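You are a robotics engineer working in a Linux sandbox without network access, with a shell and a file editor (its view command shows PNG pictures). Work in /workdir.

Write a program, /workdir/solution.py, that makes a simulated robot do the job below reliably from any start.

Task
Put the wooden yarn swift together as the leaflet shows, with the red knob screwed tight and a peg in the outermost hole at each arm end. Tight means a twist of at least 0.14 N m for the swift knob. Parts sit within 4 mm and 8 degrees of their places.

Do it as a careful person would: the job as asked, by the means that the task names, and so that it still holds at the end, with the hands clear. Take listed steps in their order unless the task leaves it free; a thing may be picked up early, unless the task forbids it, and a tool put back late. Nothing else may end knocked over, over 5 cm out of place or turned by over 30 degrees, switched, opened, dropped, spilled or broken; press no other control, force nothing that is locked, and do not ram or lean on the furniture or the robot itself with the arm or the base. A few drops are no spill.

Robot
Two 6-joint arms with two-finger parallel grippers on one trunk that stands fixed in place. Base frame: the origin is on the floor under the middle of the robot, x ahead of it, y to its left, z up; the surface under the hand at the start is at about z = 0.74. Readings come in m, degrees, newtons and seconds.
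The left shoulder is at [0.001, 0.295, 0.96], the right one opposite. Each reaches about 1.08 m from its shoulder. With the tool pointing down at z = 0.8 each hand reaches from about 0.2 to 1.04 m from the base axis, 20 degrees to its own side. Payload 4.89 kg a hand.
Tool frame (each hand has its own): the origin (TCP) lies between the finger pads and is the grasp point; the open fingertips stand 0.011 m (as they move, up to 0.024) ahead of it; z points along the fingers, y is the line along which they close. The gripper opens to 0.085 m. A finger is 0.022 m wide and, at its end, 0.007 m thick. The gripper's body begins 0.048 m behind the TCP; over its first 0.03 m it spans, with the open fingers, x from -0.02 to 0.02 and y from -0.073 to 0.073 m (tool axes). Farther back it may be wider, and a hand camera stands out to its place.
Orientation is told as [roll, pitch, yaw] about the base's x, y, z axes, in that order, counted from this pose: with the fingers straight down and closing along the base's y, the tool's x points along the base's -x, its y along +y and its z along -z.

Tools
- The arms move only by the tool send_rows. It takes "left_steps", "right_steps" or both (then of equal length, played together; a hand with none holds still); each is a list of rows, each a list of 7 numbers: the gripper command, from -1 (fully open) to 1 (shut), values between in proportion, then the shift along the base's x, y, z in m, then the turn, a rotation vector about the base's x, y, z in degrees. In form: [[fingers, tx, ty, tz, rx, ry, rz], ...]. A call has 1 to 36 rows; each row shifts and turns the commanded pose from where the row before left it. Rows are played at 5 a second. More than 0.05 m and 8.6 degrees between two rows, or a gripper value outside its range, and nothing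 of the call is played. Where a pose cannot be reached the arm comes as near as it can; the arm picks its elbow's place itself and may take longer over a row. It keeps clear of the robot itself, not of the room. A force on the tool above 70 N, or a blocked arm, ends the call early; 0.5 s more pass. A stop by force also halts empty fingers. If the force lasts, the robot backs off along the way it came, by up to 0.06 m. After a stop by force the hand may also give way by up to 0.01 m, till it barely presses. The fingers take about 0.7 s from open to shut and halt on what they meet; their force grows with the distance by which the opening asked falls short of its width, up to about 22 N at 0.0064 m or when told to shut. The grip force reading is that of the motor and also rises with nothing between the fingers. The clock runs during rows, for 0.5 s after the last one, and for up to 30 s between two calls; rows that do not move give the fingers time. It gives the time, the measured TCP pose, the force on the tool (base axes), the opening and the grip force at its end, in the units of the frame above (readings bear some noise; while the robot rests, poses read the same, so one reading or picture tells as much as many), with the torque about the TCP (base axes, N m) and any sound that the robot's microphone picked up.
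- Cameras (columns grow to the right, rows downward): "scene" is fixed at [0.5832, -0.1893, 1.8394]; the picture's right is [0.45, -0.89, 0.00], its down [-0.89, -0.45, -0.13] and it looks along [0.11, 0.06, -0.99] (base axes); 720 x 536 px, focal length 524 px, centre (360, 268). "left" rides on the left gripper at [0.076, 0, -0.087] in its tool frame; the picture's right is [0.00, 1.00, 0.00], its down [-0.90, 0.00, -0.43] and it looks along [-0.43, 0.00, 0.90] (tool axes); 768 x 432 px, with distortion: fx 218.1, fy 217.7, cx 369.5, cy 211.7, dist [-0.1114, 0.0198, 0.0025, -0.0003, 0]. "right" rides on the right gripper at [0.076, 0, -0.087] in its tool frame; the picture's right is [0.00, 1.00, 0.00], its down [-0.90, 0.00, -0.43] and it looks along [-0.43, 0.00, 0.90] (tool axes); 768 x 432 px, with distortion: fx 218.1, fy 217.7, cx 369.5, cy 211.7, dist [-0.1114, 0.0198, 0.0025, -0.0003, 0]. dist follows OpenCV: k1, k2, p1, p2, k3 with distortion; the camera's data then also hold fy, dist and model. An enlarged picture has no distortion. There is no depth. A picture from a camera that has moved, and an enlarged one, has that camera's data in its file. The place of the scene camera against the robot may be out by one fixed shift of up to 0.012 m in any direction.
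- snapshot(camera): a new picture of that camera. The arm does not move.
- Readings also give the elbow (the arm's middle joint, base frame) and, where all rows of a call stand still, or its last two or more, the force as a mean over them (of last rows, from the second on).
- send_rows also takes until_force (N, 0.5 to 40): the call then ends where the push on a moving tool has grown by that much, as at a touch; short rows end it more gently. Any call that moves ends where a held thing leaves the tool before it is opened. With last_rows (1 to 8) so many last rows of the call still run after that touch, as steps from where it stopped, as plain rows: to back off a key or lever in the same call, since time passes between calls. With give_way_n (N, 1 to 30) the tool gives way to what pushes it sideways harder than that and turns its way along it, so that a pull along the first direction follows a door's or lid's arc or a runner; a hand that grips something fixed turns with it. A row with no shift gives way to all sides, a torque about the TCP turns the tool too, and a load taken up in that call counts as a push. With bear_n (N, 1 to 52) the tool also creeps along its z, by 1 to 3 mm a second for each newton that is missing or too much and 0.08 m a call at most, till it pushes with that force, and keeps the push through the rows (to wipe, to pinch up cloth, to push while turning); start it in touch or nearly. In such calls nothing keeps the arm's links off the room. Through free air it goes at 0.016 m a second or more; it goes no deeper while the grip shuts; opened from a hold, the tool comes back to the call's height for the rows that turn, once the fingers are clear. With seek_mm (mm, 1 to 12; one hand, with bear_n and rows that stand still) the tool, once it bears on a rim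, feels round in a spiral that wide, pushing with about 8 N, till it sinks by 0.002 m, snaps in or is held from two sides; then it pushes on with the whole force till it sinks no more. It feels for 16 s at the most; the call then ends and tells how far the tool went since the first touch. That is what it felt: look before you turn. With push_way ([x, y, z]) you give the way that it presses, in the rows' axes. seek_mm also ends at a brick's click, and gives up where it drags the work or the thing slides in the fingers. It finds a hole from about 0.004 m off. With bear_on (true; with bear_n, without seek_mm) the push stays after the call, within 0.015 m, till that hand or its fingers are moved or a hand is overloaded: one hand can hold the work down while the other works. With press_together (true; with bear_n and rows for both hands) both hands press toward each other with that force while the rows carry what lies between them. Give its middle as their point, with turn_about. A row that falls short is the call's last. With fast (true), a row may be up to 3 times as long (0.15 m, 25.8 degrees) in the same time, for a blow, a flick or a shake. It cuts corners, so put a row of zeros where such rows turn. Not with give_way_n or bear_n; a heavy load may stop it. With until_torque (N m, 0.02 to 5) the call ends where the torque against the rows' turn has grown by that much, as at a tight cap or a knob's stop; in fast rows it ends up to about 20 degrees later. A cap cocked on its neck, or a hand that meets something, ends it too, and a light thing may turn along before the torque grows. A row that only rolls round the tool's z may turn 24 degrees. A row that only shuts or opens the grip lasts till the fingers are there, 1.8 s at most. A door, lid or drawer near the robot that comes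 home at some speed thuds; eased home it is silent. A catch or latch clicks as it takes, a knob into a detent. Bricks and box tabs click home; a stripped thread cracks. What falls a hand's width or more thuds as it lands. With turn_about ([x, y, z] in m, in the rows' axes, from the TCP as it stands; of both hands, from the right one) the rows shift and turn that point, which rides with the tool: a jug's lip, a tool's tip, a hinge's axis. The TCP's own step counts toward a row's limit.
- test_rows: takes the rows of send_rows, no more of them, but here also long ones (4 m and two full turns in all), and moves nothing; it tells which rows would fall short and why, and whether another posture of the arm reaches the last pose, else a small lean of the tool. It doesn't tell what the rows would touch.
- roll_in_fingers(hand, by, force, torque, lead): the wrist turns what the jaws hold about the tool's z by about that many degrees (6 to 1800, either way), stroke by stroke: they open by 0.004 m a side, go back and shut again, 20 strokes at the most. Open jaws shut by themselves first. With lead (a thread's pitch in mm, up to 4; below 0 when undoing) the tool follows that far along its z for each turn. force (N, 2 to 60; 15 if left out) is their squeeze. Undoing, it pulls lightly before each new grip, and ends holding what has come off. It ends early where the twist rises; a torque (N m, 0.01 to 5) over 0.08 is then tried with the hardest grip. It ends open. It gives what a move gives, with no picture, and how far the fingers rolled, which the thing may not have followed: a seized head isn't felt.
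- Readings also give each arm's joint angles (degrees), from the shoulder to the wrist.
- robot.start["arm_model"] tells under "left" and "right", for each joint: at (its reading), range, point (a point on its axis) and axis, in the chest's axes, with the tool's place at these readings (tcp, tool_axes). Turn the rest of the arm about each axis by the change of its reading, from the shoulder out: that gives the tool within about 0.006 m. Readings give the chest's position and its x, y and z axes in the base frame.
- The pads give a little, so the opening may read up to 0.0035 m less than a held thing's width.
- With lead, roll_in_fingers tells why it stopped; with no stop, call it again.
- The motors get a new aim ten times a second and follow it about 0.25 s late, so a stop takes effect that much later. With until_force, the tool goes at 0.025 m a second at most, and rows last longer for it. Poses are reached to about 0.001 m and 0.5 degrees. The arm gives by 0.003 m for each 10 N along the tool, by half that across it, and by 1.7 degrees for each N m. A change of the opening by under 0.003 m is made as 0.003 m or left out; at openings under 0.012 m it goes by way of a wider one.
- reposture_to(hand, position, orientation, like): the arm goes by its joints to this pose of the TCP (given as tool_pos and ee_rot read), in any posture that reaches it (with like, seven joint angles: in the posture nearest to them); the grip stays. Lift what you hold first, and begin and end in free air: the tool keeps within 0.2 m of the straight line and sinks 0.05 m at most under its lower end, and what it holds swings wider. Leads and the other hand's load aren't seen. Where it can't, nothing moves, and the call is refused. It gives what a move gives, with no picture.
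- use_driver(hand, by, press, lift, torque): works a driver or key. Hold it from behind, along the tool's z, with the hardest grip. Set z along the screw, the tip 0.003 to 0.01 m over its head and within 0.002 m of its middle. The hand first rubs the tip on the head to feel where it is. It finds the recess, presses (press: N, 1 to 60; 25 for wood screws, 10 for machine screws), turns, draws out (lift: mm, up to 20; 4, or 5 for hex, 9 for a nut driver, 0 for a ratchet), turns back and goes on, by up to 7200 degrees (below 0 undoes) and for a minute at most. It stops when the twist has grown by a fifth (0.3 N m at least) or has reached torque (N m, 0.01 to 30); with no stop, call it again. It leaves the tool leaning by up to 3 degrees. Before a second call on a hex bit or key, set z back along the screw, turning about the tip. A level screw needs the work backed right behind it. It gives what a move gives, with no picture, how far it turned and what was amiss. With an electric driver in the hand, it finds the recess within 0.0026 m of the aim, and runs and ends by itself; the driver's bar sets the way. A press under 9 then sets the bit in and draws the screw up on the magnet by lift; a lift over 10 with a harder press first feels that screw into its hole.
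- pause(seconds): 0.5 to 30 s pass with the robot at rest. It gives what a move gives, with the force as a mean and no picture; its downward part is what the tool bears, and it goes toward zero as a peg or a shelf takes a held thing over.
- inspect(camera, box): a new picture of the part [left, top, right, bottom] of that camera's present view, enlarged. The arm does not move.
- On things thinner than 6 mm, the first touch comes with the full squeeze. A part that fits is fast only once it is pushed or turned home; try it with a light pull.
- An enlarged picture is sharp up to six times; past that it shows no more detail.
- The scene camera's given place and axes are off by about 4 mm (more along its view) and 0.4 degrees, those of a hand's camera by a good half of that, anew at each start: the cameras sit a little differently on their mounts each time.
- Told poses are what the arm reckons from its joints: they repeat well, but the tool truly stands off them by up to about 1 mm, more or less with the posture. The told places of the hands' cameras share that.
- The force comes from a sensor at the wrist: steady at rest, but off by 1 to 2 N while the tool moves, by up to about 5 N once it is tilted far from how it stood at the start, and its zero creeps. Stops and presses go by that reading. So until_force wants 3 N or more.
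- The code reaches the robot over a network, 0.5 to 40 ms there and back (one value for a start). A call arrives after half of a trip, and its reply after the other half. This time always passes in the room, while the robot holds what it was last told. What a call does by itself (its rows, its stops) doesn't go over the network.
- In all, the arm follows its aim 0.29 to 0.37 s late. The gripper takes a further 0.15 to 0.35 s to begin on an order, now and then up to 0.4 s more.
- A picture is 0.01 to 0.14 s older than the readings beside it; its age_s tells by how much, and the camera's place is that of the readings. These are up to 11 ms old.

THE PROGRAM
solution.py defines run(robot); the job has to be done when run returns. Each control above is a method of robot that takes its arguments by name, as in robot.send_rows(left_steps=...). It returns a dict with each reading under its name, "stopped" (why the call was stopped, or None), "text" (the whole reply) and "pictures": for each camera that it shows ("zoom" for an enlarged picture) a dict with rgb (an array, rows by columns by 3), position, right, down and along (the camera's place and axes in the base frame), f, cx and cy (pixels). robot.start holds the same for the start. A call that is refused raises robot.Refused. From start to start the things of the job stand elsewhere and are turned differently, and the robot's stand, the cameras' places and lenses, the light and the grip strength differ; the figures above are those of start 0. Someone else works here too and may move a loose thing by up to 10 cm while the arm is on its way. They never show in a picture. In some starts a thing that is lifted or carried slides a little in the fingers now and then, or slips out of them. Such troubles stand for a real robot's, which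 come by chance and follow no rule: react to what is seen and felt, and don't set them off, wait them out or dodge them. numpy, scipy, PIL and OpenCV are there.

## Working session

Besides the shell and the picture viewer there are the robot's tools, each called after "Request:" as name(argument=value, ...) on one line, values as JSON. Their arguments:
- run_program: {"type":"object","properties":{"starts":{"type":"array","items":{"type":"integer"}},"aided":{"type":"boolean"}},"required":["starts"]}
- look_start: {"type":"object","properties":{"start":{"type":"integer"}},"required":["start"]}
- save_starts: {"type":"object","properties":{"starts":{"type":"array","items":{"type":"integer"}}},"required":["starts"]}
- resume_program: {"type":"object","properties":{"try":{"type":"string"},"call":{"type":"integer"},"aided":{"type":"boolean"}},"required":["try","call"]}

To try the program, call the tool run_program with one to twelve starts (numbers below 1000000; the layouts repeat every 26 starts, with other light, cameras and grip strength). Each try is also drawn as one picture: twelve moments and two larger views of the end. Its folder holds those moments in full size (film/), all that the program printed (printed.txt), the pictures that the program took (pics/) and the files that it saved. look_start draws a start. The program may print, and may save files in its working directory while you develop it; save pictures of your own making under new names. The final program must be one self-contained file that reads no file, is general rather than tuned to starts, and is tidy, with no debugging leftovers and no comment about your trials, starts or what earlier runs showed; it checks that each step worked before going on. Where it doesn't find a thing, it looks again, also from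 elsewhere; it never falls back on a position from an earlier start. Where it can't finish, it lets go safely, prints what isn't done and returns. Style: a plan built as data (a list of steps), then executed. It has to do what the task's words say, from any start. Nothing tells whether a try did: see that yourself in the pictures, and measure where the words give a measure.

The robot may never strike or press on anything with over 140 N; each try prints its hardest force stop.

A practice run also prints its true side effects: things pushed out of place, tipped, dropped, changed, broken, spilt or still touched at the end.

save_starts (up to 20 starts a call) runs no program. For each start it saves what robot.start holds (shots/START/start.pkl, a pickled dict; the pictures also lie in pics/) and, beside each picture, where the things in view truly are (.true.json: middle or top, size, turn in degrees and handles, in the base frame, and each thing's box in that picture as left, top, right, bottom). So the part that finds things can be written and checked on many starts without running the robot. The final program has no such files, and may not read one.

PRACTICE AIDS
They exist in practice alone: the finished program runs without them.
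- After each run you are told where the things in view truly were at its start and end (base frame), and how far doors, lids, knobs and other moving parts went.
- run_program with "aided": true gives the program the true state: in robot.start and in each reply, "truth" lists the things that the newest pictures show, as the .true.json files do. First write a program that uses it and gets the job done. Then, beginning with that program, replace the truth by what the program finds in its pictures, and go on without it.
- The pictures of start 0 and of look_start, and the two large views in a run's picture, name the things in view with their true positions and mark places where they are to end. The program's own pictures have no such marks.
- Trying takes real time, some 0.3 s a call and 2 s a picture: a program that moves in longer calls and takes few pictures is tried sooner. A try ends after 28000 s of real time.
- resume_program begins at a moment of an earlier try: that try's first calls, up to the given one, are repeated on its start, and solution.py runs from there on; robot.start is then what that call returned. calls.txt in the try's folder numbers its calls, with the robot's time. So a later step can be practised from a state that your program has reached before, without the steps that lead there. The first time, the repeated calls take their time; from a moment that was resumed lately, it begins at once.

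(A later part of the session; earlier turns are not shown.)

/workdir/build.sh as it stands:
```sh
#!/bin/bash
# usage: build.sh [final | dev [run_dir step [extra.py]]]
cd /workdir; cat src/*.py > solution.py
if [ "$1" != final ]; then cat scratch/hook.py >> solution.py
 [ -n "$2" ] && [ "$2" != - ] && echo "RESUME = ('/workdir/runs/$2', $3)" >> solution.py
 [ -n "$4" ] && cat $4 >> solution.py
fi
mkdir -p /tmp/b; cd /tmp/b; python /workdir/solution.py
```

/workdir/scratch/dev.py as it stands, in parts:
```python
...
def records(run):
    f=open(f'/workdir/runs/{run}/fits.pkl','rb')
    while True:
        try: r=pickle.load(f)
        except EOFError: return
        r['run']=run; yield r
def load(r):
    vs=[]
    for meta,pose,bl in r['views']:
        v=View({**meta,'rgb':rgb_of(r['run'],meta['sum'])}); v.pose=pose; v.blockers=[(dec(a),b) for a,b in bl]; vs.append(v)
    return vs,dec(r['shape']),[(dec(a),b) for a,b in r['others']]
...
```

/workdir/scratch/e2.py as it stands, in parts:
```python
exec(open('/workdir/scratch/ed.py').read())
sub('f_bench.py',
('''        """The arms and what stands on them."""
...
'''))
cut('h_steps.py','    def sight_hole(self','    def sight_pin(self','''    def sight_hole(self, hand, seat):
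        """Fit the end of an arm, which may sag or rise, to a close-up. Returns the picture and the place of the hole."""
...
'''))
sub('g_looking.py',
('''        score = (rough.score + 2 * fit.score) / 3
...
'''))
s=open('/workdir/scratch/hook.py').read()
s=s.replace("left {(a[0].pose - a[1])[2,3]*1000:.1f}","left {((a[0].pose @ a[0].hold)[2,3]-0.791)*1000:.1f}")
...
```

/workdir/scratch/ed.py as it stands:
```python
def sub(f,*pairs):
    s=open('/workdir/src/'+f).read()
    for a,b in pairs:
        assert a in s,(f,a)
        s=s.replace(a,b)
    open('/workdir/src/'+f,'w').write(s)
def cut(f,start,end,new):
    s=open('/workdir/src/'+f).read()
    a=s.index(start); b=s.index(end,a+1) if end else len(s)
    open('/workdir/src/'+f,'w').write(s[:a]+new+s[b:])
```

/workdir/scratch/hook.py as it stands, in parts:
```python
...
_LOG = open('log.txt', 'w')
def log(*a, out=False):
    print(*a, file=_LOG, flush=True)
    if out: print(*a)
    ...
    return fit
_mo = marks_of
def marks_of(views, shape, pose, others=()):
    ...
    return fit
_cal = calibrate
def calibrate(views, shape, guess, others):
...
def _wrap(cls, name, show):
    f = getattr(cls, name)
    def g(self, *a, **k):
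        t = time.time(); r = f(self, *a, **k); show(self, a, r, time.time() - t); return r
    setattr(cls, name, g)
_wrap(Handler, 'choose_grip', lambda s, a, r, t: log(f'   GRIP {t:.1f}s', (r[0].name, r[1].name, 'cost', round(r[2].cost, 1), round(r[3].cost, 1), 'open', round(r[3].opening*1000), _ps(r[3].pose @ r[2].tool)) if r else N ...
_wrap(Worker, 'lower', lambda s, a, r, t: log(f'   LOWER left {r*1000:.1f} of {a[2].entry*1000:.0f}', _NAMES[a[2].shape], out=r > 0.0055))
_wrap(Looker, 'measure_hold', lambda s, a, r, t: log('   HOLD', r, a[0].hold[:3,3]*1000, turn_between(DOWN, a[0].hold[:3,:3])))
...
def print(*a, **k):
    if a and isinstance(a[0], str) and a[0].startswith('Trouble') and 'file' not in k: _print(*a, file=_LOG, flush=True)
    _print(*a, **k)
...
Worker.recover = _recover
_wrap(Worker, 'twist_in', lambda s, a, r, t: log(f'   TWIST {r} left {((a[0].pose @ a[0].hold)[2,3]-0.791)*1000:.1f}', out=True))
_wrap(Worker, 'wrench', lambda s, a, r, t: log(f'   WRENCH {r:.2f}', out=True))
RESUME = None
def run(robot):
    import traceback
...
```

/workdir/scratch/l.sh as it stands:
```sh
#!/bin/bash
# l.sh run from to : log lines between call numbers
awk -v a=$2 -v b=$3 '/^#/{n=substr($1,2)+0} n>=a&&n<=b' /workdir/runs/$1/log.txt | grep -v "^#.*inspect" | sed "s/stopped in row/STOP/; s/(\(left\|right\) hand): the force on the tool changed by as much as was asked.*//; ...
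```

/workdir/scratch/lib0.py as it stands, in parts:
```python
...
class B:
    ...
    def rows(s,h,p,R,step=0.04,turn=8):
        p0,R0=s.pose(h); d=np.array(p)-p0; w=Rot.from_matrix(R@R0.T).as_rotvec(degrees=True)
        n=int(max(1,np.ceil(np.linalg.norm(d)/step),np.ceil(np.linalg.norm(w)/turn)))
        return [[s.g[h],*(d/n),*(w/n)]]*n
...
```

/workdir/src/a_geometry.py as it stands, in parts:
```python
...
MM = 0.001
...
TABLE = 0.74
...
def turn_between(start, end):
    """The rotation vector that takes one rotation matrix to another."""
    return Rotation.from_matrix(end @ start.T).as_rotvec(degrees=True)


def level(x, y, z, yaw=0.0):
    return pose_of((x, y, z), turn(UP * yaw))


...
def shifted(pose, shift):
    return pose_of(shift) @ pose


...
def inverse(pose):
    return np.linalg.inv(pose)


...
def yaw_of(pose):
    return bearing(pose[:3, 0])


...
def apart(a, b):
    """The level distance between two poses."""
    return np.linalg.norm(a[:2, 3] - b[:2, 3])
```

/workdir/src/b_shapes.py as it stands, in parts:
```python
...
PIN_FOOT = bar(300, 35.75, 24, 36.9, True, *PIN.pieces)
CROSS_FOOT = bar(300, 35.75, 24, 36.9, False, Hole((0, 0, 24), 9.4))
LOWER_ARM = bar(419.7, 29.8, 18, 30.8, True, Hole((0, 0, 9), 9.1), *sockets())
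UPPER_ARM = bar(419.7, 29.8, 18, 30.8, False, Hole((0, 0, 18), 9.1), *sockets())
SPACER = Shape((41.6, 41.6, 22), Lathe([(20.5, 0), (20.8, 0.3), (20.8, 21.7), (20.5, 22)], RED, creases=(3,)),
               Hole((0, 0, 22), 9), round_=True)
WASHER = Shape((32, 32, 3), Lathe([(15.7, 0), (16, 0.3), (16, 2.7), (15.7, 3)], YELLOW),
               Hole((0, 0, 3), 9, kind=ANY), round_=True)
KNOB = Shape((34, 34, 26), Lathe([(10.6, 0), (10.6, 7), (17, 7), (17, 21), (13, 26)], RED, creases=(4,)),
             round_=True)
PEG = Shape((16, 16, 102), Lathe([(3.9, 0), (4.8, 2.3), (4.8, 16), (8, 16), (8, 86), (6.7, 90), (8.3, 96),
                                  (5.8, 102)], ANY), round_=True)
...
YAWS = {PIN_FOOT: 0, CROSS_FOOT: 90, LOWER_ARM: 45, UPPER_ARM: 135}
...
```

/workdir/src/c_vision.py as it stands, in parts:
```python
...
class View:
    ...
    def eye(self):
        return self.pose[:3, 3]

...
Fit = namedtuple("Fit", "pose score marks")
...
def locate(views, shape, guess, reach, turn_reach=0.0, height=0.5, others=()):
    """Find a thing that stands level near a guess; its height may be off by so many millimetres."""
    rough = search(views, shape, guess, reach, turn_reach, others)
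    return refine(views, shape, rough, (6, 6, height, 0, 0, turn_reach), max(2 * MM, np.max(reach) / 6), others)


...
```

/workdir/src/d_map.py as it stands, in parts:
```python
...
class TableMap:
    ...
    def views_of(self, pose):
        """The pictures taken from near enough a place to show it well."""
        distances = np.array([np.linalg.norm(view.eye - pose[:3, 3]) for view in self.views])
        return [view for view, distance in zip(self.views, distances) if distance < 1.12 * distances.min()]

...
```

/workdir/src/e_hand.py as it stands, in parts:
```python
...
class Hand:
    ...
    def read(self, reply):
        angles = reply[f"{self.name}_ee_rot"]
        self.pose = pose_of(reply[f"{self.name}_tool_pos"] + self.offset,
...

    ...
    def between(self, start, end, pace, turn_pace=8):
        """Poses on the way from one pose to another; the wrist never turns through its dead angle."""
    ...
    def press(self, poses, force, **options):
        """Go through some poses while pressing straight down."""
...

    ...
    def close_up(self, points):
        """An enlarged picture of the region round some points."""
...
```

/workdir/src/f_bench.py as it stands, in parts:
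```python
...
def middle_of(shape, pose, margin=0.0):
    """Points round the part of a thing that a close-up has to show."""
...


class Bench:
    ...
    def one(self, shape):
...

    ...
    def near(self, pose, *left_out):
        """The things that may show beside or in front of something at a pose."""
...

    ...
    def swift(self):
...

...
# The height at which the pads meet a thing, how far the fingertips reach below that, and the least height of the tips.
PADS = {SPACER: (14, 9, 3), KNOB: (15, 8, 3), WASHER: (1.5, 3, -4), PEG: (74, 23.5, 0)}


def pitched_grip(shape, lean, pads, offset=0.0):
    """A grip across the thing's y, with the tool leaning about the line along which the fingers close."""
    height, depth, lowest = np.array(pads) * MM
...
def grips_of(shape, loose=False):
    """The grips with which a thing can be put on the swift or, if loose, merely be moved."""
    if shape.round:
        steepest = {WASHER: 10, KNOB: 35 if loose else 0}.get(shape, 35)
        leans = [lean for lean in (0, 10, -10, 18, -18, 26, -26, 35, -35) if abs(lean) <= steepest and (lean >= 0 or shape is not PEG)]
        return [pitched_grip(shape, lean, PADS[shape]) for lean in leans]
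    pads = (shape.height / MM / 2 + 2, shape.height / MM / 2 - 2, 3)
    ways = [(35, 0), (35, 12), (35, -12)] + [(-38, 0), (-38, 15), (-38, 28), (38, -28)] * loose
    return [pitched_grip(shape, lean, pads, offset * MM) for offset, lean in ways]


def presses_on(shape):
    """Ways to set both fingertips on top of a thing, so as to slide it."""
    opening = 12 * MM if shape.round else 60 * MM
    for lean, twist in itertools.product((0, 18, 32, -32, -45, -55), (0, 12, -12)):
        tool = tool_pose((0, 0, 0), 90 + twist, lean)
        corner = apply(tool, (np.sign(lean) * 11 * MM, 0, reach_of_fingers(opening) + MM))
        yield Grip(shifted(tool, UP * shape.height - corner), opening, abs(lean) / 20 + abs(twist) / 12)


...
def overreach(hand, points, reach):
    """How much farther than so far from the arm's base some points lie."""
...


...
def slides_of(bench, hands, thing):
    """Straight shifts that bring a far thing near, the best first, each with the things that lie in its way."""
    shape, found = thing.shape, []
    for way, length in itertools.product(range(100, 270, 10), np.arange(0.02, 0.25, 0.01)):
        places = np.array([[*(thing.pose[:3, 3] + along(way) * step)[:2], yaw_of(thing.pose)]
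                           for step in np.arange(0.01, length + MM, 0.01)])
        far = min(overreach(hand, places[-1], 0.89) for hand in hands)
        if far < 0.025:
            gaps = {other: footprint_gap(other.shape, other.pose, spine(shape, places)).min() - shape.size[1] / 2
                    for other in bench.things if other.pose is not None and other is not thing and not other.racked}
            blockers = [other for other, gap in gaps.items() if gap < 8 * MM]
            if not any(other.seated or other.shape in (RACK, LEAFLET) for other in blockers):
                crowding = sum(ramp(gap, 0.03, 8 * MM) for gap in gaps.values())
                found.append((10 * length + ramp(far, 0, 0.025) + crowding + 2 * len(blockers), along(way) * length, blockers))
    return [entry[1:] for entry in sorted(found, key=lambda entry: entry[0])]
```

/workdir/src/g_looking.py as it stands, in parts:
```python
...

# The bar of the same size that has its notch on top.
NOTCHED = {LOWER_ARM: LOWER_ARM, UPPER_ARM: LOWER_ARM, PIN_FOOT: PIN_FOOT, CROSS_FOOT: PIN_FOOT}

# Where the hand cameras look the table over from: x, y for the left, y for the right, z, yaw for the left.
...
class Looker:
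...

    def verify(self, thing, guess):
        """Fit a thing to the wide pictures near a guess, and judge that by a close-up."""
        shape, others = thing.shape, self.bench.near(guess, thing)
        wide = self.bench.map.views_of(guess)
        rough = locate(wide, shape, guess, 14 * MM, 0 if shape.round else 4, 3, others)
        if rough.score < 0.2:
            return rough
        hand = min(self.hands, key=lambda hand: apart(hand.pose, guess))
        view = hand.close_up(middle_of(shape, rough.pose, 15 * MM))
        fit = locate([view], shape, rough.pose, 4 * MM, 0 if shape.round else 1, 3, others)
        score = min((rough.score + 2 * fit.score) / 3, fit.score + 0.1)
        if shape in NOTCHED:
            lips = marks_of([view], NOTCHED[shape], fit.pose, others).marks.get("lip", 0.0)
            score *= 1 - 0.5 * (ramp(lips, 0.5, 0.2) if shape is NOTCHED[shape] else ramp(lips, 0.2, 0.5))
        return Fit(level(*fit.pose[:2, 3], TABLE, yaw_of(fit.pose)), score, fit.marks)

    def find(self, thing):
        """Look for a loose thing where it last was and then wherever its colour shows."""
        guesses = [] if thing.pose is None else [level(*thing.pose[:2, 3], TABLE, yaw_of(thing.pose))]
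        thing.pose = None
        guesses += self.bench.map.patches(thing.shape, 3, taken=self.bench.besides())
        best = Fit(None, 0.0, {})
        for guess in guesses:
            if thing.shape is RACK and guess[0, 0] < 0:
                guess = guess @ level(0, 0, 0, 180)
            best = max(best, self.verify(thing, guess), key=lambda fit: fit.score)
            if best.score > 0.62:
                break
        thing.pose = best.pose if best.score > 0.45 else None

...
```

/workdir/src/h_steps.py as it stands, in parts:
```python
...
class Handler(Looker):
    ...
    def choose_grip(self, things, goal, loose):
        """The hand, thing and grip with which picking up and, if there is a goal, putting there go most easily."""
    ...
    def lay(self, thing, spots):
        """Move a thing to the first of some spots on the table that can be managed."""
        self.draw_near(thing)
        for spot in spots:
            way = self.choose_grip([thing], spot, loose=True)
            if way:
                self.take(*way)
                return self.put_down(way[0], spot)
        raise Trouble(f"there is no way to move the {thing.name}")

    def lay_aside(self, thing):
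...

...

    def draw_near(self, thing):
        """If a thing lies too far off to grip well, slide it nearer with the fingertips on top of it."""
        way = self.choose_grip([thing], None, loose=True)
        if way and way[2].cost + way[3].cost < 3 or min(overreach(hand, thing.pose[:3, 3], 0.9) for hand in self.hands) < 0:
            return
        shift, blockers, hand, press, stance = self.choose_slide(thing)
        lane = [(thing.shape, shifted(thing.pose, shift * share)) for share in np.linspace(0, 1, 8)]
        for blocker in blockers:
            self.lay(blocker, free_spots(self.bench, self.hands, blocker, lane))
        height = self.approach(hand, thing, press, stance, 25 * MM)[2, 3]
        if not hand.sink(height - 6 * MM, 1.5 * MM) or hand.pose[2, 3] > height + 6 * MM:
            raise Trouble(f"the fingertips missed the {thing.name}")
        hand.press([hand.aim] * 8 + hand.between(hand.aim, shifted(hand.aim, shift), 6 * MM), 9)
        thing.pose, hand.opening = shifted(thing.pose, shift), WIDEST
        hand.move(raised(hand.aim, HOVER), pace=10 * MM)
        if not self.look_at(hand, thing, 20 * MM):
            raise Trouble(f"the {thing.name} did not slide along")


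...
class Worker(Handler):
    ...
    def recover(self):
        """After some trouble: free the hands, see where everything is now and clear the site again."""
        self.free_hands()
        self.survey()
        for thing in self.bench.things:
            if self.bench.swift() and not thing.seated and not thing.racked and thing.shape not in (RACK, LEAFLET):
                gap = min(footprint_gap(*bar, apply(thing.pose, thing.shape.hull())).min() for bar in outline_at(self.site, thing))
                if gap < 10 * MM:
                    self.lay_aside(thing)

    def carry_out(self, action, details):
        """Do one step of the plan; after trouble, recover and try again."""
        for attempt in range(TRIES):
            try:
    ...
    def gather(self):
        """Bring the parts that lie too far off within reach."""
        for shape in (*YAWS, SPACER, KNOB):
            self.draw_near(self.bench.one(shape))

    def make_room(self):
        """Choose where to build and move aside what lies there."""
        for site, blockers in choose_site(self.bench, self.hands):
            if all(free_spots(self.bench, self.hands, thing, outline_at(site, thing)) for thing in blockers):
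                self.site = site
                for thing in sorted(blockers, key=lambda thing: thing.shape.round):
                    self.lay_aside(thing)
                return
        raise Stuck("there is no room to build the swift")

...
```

View /workdir/scratch/b.png

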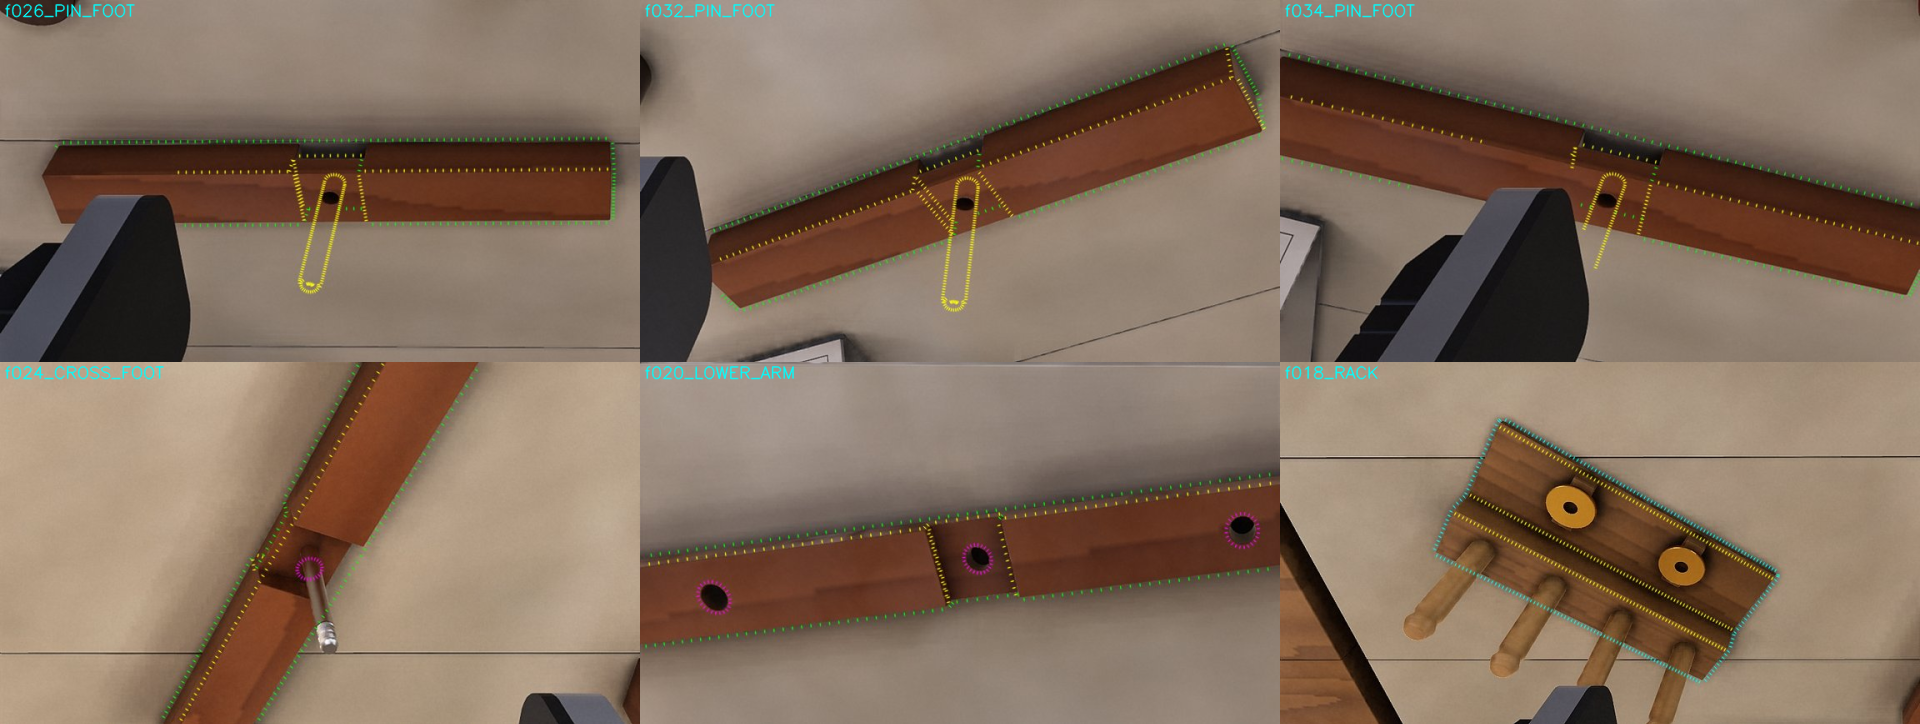

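```bash
cd /workdir; scratch/l.sh 039_start12 214 236 200
```

```text
#214 t489.8 r 6r d[0. 0. -7.] uf4.0 -> [785.2 29.5 830.4] [0.2, -0.2, 25.3] w31.9 F[-0.2, 0.6, 0.9] T[-0.11, -0.06, 0.02] STOP 6 
 LOWER left 1.5 of 16 WASHER
#215 t491.3 r 1r d[0. 0. 0.] -> [785.2 29.5 830.3] [0.2, -0.2, 25.3] w45.6 F[-0.5, 0.5, 0.5] T[-0.09, -0.07, 0.02] e46.7
#216 t493.4 r 7r d[0. 0. 45.] -> [785.1 29.3 875.1] [0.2, -0.2, 25.3] w45.6 F[0.1, 0.2, 0.1] T[-0.04, 0.02, -0.01] e43.8
 fit134 GROUP #217 [785.1 29.3 740.2] yaw -45.0 sl 0.0 d[-0.2 -0.1 0.2] score 0.86 lip:0.71 pin:0.82 side:0.91 sockets:1.00
 fit135 GROUP #217 [785.1 29.4 740.3] yaw -45.1 sl 0.0 d[-0.2 -0.2 0.3] score 0.89 lip:0.71 side:0.95 sockets:1.00
 fit136 GROUP #217 [785.4 29.4 739.5] yaw -45.0 sl 0.0 d[0.3 0.1 -0.5] score 0.87 pin:0.88 side:0.86
 fit137 PIN #217 [785.2 29.3 740. ] yaw -45.0 sl 0.0 d[-0.2 -0.2 -0. ] score 0.86 pin:0.86
 fit138 WASHER #217 [785.1 29.4 808. ] yaw -45.0 sl 0.0 d[-0.1 0.1 1. ] score 0.73 body:0.65 hole:0.81
 fit139 WASHER #217 [785.1 29.4 808. ] yaw -45.0 sl 0.0 d[-0.1 0.1 -4. ] score 0.73 body:0.65 hole:0.81
 fit140 WASHER #217 [785.4 29.3 809.4] yaw -45.0 sl 0.0 d[0.2 -0. -7.6] score 0.63 body:0.64 hole:0.62
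== 11 set the knob on the pin (call 217, t 493.4, real 558)
 GRIP 0.1s ('left', 'knob', 'cost', 0.0, (0.0), 'open', 48, '[689.8 222.9 769. ] yaw 170.0 sl 0.0')
#218 t499.9 r 22r d[-285.2 -709.5 175.4] -> [500.8 -679.6 1049.9] [0.1, -0.1, 0.0] w45.6 F[0.1, 0.6, -0.2] T[-0.07, 0.02, 0.01] e102.0
#219 t503.8 l 14r d[189.8 -297.1 -236. ] -> [689.2 222. 813.8] [0.0, -0.6, -9.8] w64.0 F[-0.3, 0.7, -0.1] T[-0.09, -0.06, 0.0] e95.2
 fit141 KNOB #220 [699.8 208.8 739.8] yaw -10.0 sl 0.0 d[0.3 -0.2 0. ] score 0.00 body:0.00
Trouble: the knob is not where it was
== RECOVER call 220 t 503.8
#221 t505.2 l 1r d[0. 0. 0.] -> [689.1 222.1 813.9] [0.0, -0.6, -9.8] w73.9 F[-0.5, 0.4, -0.1] T[-0.04, -0.07, 0.0] e95.2
#222 t506.5 r 1r d[0. 0. 0.] -> [500.9 -679.5 1049.8] [0.1, -0.1, 0.0] w55.6 F[0.2, 0.4, -0.5] T[-0.06, 0.02, 0.01] e102.0
#223 t510.1 l 11r d[29.7 -83.2 282.4] -> [719. 139.6 1096.3] [-0.5, -10.7, 0.0] w85.3 F[-0.5, 0.5, 0.0] T[-0.08, -0.05, -0.01] e71.0
#224 t513.6 r 12r d[220.1 279.9 46.9] -> [721. -400.1 1096.8] [0.2, -9.8, -0.3] w85.3 F[0.1, -0.3, 0.7] T[0.04, 0.02, 0.01] e81.1
#225 snapshot left 
#226 snapshot right 
 fit142 GROUP #225 [785.3 29.1 739.8] yaw -44.9 sl 0.0 d[-0.1 -0.4 -0.2] score 0.85 body:0.82 end:0.89 hole:0.88 lip:0.60 pin:0.86 side:0.87 sockets:1.00
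 fit143 GROUP #225 [785.4 29.2 739.8] yaw -44.9 sl 0.0 d[0.1 -1.3 -0.2] score 0.87 end:1.00 lip:0.64 side:0.82 sockets:1.00
 fit144 GROUP #225 [785.3 28.9 739.9] yaw -45.0 sl 0.0 d[0.1 -0.2 -0.1] score 0.87 body:0.82 end:0.83 hole:0.88 pin:0.86 side:0.95
 fit145 RACK #226 [838.7 -458.5 739.8] yaw -13.7 sl 0.0 d[0.1 0.6 -0.2] score 0.85 end:1.00 lip:0.41 notch:1.00 side:1.00
 fit146 RACK #227 [839.8 -457.8 739.9] yaw -13.7 sl 0.0 d[-0. 0.1 0. ] score 0.97 end:0.90 lip:1.00 notch:1.00 side:1.00
 fit147 KNOB #225 [699.3 232.3 740. ] yaw -10.0 sl 0.0 d[-0.1 0. -0. ] score 0.00 body:0.00
 fit148 KNOB #225 [730.2 156.7 739.8] yaw 0.0 sl 0.0 d[1.9 -0.8 -0.2] score 0.79 body:0.79
 fit149 KNOB #228 [730.3 157.5 738.9] yaw 0.0 sl 0.0 d[0.2 0.1 -0.9] score 0.92 body:0.92
 GRIP 0.5s ('left', 'knob', 'cost', 0.0, (0.6), 'open', 48, '[730.3 157.5 769.2] yaw -170.0 sl 0.0')
#229 t520.1 r 12r d[-220.1 -279.9 -46.9] -> [500.6 -679.8 1049.5] [0.1, -0.1, 0.0] w85.3 F[0.3, 0.3, -0.1] T[-0.05, 0.05, 0.01] e102.0
#230 t523.4 l 11r d[10.8 17.8 -282.2] -> [729.8 156.8 814. ] [-0.1, -0.7, 10.2] w64.0 F[-0.3, 0.2, 0.4] T[-0.02, -0.05, 0.02] e83.1
 fit150 KNOB #231 [730.4 157.6 740.1] yaw 0.0 sl 0.0 d[0. 0.1 0.1] score 0.87 body:0.87
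#232 t525.5 l 6r d[0.6 0.8 -8.9] -> [729.6 157.2 805.4] [-0.1, -0.7, 10.2] w48.1 F[-0.4, 0.6, 0.6] T[-0.09, -0.05, 0.01] e83.4
#233 t527.4 l 6r d[0.8 0.4 -0.3] -> [731. 158.2 805.4] [-0.1, -0.7, 10.2] w48.1 F[-0.2, 0.3, 0.4] T[-0.04, -0.01, 0.0] e83.3
#234 t529.3 l 6r d[-0.4 -0.4 -0.2] -> [730.9 157.7 804.9] [-0.1, -0.7, 10.2] w48.1 F[-1.2, 0.2, 0.4] T[-0.02, -0.17, 0.01] e83.3
#235 t532.0 l 10r d[0. 0. -34.8] uf5 -> [730.7 157.9 769.5] [-0.1, -0.7, 10.2] w48.1 F[-0.8, 0.5, 0.8] T[-0.05, -0.1, 0.0] e84.1
#236 t534.0 l 1r d[0. 0. 0.] -> [730.7 157.9 769.5] [-0.1, -0.7, 10.2] w32.8 F[-0.8, 0.6, 1.0] T[-0.05, -0.11, 0.0] e84.1
```

```bash
cd /workdir; cat > scratch/t13.py <<'E'
exec(open('/workdir/scratch/dev.py').read())
SIB={'LOWER_ARM':UPPER_ARM,'UPPER_ARM':LOWER_ARM,'PIN_FOOT':CROSS_FOOT,'CROSS_FOOT':PIN_FOOT}
for run in sys.argv[1:]:
    run=run.split('/')[-1]; prev=None
    for r in records(run):
        if r['caller']=='verify' and isinstance(r['shape'],str) and r['shape'] in SIB:
            if 'dist' in r['views'][0][0] and r['views'][0][0]['dist'] is not None: prev=r; continue
            vs,sh,ot=load(r); wv,_,_=load(prev); out=[]
            for s in (sh,SIB[r['shape']]):
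                rough=locate(wv,s,prev['locate']['guess'],14*MM,4,3,ot)
                fit=locate(vs,s,rough.pose,4*MM,1,3,ot)
                out.append((rough.score,fit.score,(rough.score+2*fit.score)/3))
            print(run,r['n'],r['shape'],np.array(out).ravel(),'margin %.2f'%(out[0][2]-out[1][2]),flush=True)
        if r['n']>45: break
E
(python scratch/t13.py runs/039_start{0,1,2,3,5,6} > scratch/o1.txt &  python scratch/t13.py runs/039_start{7,8,9,10,11,12} > scratch/o2.txt; wait); cat scratch/o1.txt scratch/o2.txt
```

```text
039_start0 6 LOWER_ARM [0.98 0.91 0.93 0.98 0.84 0.89] margin 0.05
039_start0 8 UPPER_ARM [1.   1.   1.   0.8  0.62 0.68] margin 0.32
039_start0 10 CROSS_FOOT [0.98 0.95 0.96 0.55 0.46 0.49] margin 0.47
039_start0 12 PIN_FOOT [0.79 0.97 0.91 0.82 0.67 0.72] margin 0.19
039_start1 6 LOWER_ARM [0.69 0.5  0.56 0.92 0.93 0.93] margin -0.37
039_start1 8 LOWER_ARM [1.   0.86 0.91 0.97 0.75 0.83] margin 0.08
039_start1 10 UPPER_ARM [0.92 0.93 0.93 0.69 0.52 0.57] margin 0.35
039_start1 12 CROSS_FOOT [0.98 0.99 0.98 0.66 0.57 0.6 ] margin 0.38
039_start1 14 PIN_FOOT [0.91 0.93 0.92 0.65 0.6  0.62] margin 0.30
039_start2 6 LOWER_ARM [0.84 0.62 0.69 0.99 0.96 0.97] margin -0.28
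039_start2 8 LOWER_ARM [0.96 0.81 0.86 0.95 0.61 0.72] margin 0.15
039_start2 10 UPPER_ARM [0.99 0.92 0.94 0.84 0.61 0.69] margin 0.25
039_start2 12 CROSS_FOOT [0.94 0.93 0.93 0.62 0.5  0.54] margin 0.39
039_start2 14 PIN_FOOT [0.88 0.93 0.91 0.84 0.66 0.72] margin 0.19
039_start3 6 LOWER_ARM [0.72 0.43 0.53 0.98 0.71 0.8 ] margin -0.28
039_start3 8 LOWER_ARM [0.94 0.9  0.91 0.91 0.5  0.64] margin 0.27
039_start3 10 UPPER_ARM [0.98 0.68 0.78 0.72 0.43 0.52] margin 0.26
039_start3 12 CROSS_FOOT [0.96 0.91 0.93 0.58 0.49 0.52] margin 0.41
039_start3 14 PIN_FOOT [0.88 0.94 0.92 0.76 0.62 0.66] margin 0.26
039_start5 10 LOWER_ARM [0.79 0.65 0.69 0.98 0.99 0.98] margin -0.29
039_start5 12 LOWER_ARM [0.97 0.9  0.92 0.92 0.71 0.78] margin 0.14
039_start5 14 UPPER_ARM [0.98 0.97 0.97 0.79 0.65 0.7 ] margin 0.28
039_start5 16 CROSS_FOOT [0.99 0.91 0.94 0.59 0.38 0.45] margin 0.49
039_start5 18 PIN_FOOT [0.85 0.91 0.89 0.81 0.69 0.73] margin 0.17
039_start6 6 LOWER_ARM [0.78 0.54 0.62 0.99 0.93 0.95] margin -0.33
039_start6 8 LOWER_ARM [0.95 1.   0.98 0.83 0.7  0.74] margin 0.24
039_start6 10 UPPER_ARM [0.99 0.91 0.94 0.78 0.52 0.6 ] margin 0.33
039_start6 12 CROSS_FOOT [0.99 0.99 0.99 0.66 0.68 0.67] margin 0.32
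039_start6 14 CROSS_FOOT [0.58 0.66 0.64 0.81 0.83 0.82] margin -0.19
039_start6 16 PIN_FOOT [0.81 0.83 0.82 0.58 0.67 0.64] margin 0.19
039_start7 6 LOWER_ARM [0.76 0.58 0.64 0.97 0.97 0.97] margin -0.33
039_start7 8 LOWER_ARM [0.99 0.91 0.94 0.97 0.72 0.8 ] margin 0.14
039_start7 10 UPPER_ARM [0.97 0.97 0.97 0.76 0.54 0.61] margin 0.36
039_start7 12 CROSS_FOOT [0.94 0.92 0.92 0.68 0.38 0.48] margin 0.44
039_start7 14 PIN_FOOT [0.8  0.91 0.87 0.68 0.62 0.64] margin 0.23
039_start8 18 LOWER_ARM [0.77 0.58 0.64 0.99 1.   1.  ] margin -0.36
039_start8 20 LOWER_ARM [1.   1.   1.   0.93 0.71 0.79] margin 0.21
039_start8 22 UPPER_ARM [0.99 0.99 0.99 0.77 0.56 0.63] margin 0.37
039_start8 24 CROSS_FOOT [0.94 0.95 0.95 0.57 0.54 0.55] margin 0.39
039_start8 26 PIN_FOOT [0.84 0.88 0.87 0.68 0.54 0.59] margin 0.28
039_start9 20 LOWER_ARM [0.91 0.98 0.95 0.94 0.71 0.79] margin 0.17
039_start9 22 UPPER_ARM [0.98 0.97 0.98 0.79 0.59 0.66] margin 0.31
039_start9 24 CROSS_FOOT [0.7  0.65 0.67 0.71 0.91 0.85] margin -0.18
039_start9 26 PIN_FOOT [0.6  0.49 0.52 1.   0.99 0.99] margin -0.47
039_start9 32 PIN_FOOT [0.62 0.48 0.53 0.94 0.96 0.96] margin -0.43
039_start9 34 PIN_FOOT [0.68 0.43 0.51 1.   1.   1.  ] margin -0.49
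039_start10 6 LOWER_ARM [0.79 0.58 0.65 1.   0.93 0.95] margin -0.30
039_start10 8 LOWER_ARM [0.98 0.9  0.92 0.9  0.66 0.74] margin 0.18
039_start10 10 UPPER_ARM [1.   0.92 0.95 0.79 0.57 0.64] margin 0.31
039_start10 12 CROSS_FOOT [0.95 0.97 0.96 0.59 0.57 0.58] margin 0.39
039_start10 14 PIN_FOOT [0.83 0.97 0.93 0.79 0.69 0.73] margin 0.20
039_start11 6 LOWER_ARM [1.   0.99 0.99 0.92 0.74 0.8 ] margin 0.20
039_start11 8 UPPER_ARM [1.   0.92 0.95 0.79 0.59 0.65] margin 0.30
039_start11 10 CROSS_FOOT [1.   0.98 0.99 0.58 0.37 0.44] margin 0.54
039_start11 12 PIN_FOOT [0.82 0.88 0.86 0.72 0.43 0.53] margin 0.33
039_start12 8 LOWER_ARM [0.79 0.56 0.64 0.99 0.89 0.92] margin -0.29
039_start12 10 LOWER_ARM [0.97 0.94 0.95 0.99 0.72 0.81] margin 0.14
039_start12 12 UPPER_ARM [0.99 0.91 0.94 0.79 0.57 0.64] margin 0.29
039_start12 14 CROSS_FOOT [0.63 0.62 0.63 0.75 0.9  0.85] margin -0.22
039_start12 16 CROSS_FOOT [0.96 0.94 0.95 0.58 0.56 0.57] margin 0.38
039_start12 18 PIN_FOOT [0.75 0.89 0.84 0.63 0.62 0.63] margin 0.22
```

```bash
cd /workdir; cat > scratch/t14.py <<'E'
exec(open('/workdir/scratch/dev.py').read())
for run in sys.argv[1:]:
    run=run.split('/')[-1]; last=None; rows=[]
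    for r in records(run):
        if r['caller']=='measure_hold':
            key=r['views'][0][0]['sum']
            if key!=last: rows.append([r['n'],r['shape'],r['guess'],None])
            rows[-1][3]=r['fit']; last=key
    for n,s,g,f in rows:
        d=inverse(g)@f[0]; t=turn_between(np.eye(3),d[:3,:3])
        if np.linalg.norm(d[:3,3])>2*MM or np.linalg.norm(t)>1.5 or f[1]<0.65: print(run,n,s,d[:3,3]*1000,t,'score %.2f'%f[1])
E
python scratch/t14.py runs/039_start*; grep -h "TEXT" runs/039_start*/log.txt | sort | uniq -c | sort -rn | cut -c1-260 | head -30
```

```text
039_start0 94 LOWER_ARM [ 0.59 -0.63 -6.03] [-0.49 -5.87 -0.22] score 0.84
039_start0 104 UPPER_ARM [-0.38 -0.47  0.  ] [ 0.31  1.53 -0.08] score 0.93
039_start0 163 PEG [ 0.22 -1.12  0.  ] [-0.  0.  0.] score 0.62
039_start11 102 UPPER_ARM [-0.89 -0.02  0.  ] [-0.    1.62 -0.07] score 0.99
039_start11 145 PEG [-0.77 -0.04  0.  ] [-0.17  3.53  0.  ] score 0.86
039_start3 58 LOWER_ARM [-1.03 -0.02 -3.39] [-0.01  3.36 -0.  ] score 0.94
039_start3 105 UPPER_ARM [-0.24 -0.16  0.  ] [0.09 1.65 0.07] score 0.87
039_start5 60 LOWER_ARM [ 0.31 -0.17 -3.09] [ 0.05 -2.83  0.03] score 0.86
039_start6 70 CROSS_FOOT [-0.6  0.4  0. ] [-0.38  1.51 -0.69] score 0.78
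039_start6 110 UPPER_ARM [-1.46 -0.36  0.  ] [ 0.22  2.11 -0.2 ] score 0.92
039_start6 169 PEG [-3.15 -0.41  0.  ] [0. 0. 0.] score 0.86
039_start8 82 CROSS_FOOT [-0.65  0.29  0.  ] [-0.32  1.54 -0.29] score 0.96
     12    TEXT 
      5    TEXT fingers rolled: 870.0 | strokes: 6
      5    TEXT fingers rolled: 1050.0 | strokes: 7
      2    TEXT fingers rolled: 880.0 | strokes: 6
      2    TEXT fingers rolled: 850.0 | strokes: 6
      2    TEXT fingers rolled: 1040.0 | strokes: 7
      1    TEXT the right tool went since the first touch: [0.0002, 0.0005, -0.0018]
      1    TEXT the left tool went since the first touch: [0.0019, -0.0002, -0.0011]
      1    TEXT the left tool went since the first touch: [0.0007, 0.0004, -0.0568]
      1    TEXT the left tool went since the first touch: [0.0003, -0.0006, -0.0578]
      1    TEXT the left tool went since the first touch: [0.0001, 0.0, -0.0001]
      1    TEXT the left tool went since the first touch: [-0.0003, 0.0004, -0.0474]
      1    TEXT fingers rolled: 938.0 | strokes: 8 | stopped: the twist at the wrist rose to the torque asked for
      1    TEXT fingers rolled: 936.0 | strokes: 8 | stopped: the twist at the wrist rose to the torque asked for
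      1    TEXT fingers rolled: 902.0 | strokes: 8 | stopped: the twist at the wrist rose to the torque asked for
      1    TEXT fingers rolled: 893.0 | strokes: 8 | stopped: the twist at the wrist rose to the torque asked for
      1    TEXT fingers rolled: 860.0 | strokes: 6
      1    TEXT fingers rolled: 77.0 | strokes: 3 | stopped: the twist at the wrist rose to the torque asked for
      1    TEXT fingers rolled: 61.0 | strokes: 3 | stopped: the twist at the wrist rose to the torque asked for
      1    TEXT fingers rolled: 40.0 | strokes: 2 | stopped: the twist at the wrist rose to the torque asked for
      1    TEXT fingers rolled: 38.0 | strokes: 2 | stopped: the twist at the wrist rose to the torque asked for
      1    TEXT fingers rolled: 253.0 | strokes: 4 | stopped: the twist at the wrist rose to the torque asked for
      1    TEXT fingers rolled: 226.0 | strokes: 4 | stopped: the twist at the wrist rose to the torque asked for
      1    TEXT fingers rolled: 180.0 | strokes: 4 | stopped: the twist at the wrist rose to the torque asked for
      1    TEXT fingers rolled: 1060.0 | strokes: 7
```

```bash
cd /workdir; cat > scratch/e3.py <<'E'
exec(open('/workdir/scratch/ed.py').read())
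sub('g_looking.py',
('''# The bar of the same size that has its notch on top.
NOTCHED = {LOWER_ARM: LOWER_ARM, UPPER_ARM: LOWER_ARM, PIN_FOOT: PIN_FOOT, CROSS_FOOT: PIN_FOOT}
''','''# Bars of one size: the one with its notch on top, and the one with its notch underneath.
LOOKALIKES = {shape: pair for pair in ((LOWER_ARM, UPPER_ARM), (PIN_FOOT, CROSS_FOOT)) for shape in pair}
'''))
cut('g_looking.py','    def verify(self','    def find(self','''    def verify(self, thing, guess):
        """Fit a thing to the wide pictures near a guess, and judge that by a close-up and against its lookalike."""
        shapes, others = LOOKALIKES.get(thing.shape, [thing.shape]), self.bench.near(guess, thing)
        turn_reach = 0 if thing.shape.round else 4
        wide = {shape: locate(self.bench.map.views_of(guess), shape, guess, 14 * MM, turn_reach, 3, others) for shape in shapes}
        if wide[thing.shape].score < 0.2:
            return wide[thing.shape]
        hand = min(self.hands, key=lambda hand: apart(hand.pose, guess))
        view = hand.close_up(middle_of(thing.shape, wide[thing.shape].pose, 15 * MM))
        close = {shape: locate([view], shape, wide[shape].pose, 4 * MM, turn_reach / 4, 3, others) for shape in shapes}
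        scores = {shape: min((wide[shape].score + 2 * fit.score) / 3, fit.score + 0.1) for shape, fit in close.items()}
        likeliest = max(shapes, key=lambda shape: scores[shape] + 0.3 * close[shape].marks.get("lip", 0.35))
        pose = close[thing.shape].pose
        return Fit(level(*pose[:2, 3], TABLE, yaw_of(pose)), scores[thing.shape] * (likeliest is thing.shape), {})

''')
sub('f_bench.py',
('''        steepest = {WASHER: 10, KNOB: 35 if loose else 0}.get(shape, 35)
        leans = [lean for lean in (0, 10, -10, 18, -18, 26, -26, 35, -35) if abs(lean) <= steepest and (lean >= 0 or shape is not PEG)]
        return [pitched_grip(shape, lean, PADS[shape]) for lean in leans]
''','''        least, most = LEANS[shape] if not loose or shape in (WASHER, PEG) else (-55, 35)
        return [pitched_grip(shape, lean, PADS[shape]) for lean in (0, 10, -10, 18, -18, 26, -26, 35, -35, -45, -55)
                if least <= lean <= most]
'''),
('''PEG: (74, 23.5, 0)}
''','''PEG: (74, 23.5, 0)}

# How far the tool may lean either way in a grip that puts a round thing on the swift.
LEANS = {SPACER: (-35, 35), KNOB: (0, 0), WASHER: (-10, 10), PEG: (0, 35)}
'''),
('''    """Ways to set both fingertips on top of a thing, so as to slide it."""
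    opening = 12 * MM if shape.round else 60 * MM
''','''    """Ways to set both fingertips on top of a bar, so as to slide it."""
    opening = 60 * MM
'''),
('''"""Straight shifts that bring a far thing near''','''"""Straight shifts that bring a far bar near'''))
sub('h_steps.py',
('''        self.draw_near(thing)
        for spot in spots:
''','''        if not thing.shape.round and self.is_far(thing):
            self.slide_near(thing)
        for spot in spots:
'''),
('''    def draw_near(self, thing):
        """If a thing lies too far off to grip well, slide it nearer with the fingertips on top of it."""
        way = self.choose_grip([thing], None, loose=True)
        if way and way[2].cost + way[3].cost < 3 or min(overreach(hand, thing.pose[:3, 3], 0.9) for hand in self.hands) < 0:
            return
''','''    def is_far(self, thing):
        """Whether a thing lies too far off to be gripped well."""
        if min(overreach(hand, thing.pose[:3, 3], 0.9) for hand in self.hands) < 0:
            return False
        way = self.choose_grip([thing], None, loose=True)
        return not way or way[2].cost + way[3].cost > 3

    def slide_near(self, thing):
        """Slide a bar nearer with the fingertips on top of it."""
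'''),
('''        hand.press([hand.aim] * 8 + hand.between(hand.aim, shifted(hand.aim, shift), 6 * MM), 9)
''','''        hand.press([hand.aim] * 8, 9)
        hand.press(hand.between(hand.aim, shifted(hand.aim, shift), 7 * MM), 9)
'''),
('''        """Bring the parts that lie too far off within reach."""
        for shape in (*YAWS, SPACER, KNOB):
            self.draw_near(self.bench.one(shape))
''','''        """Bring the bars that lie too far off within reach."""
        for bar in map(self.bench.one, YAWS):
            if self.is_far(bar):
                self.slide_near(bar)
'''),
('''        """Choose where to build and move aside what lies there."""
''','''        """Choose where to build, move aside what lies there, and fetch small parts from where they would be cut off."""
'''),
('''                    self.lay_aside(thing)
                return
''','''                    self.lay_aside(thing)
                for thing in filter(self.is_far, map(self.bench.one, (SPACER, KNOB))):
                    self.lay_aside(thing)
                return
'''))
s=open('/workdir/scratch/hook.py').read()
a=s.index("_mo = marks_of"); b=s.index("_cal = calibrate")
s=s[:a]+s[b:]
s=s.replace("out=r > 0.0055","out=False")
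s=s.replace("left {((a[0].pose @ a[0].hold)[2,3]-0.791)*1000:.1f}', out=True","left {((a[0].pose @ a[0].hold)[2,3]-0.791)*1000:.1f}', out=not r")
s=s.replace("RESUME = None\n","_wrap(Looker, 'verify', lambda s, a, r, t: log(f'   VERIFY {a[0].name} {r.score:.2f}'))\nRESUME = None\n")
open('/workdir/scratch/hook.py','w').write(s)
E
python scratch/e3.py && ./build.sh dev
```

```text
(no output)
```

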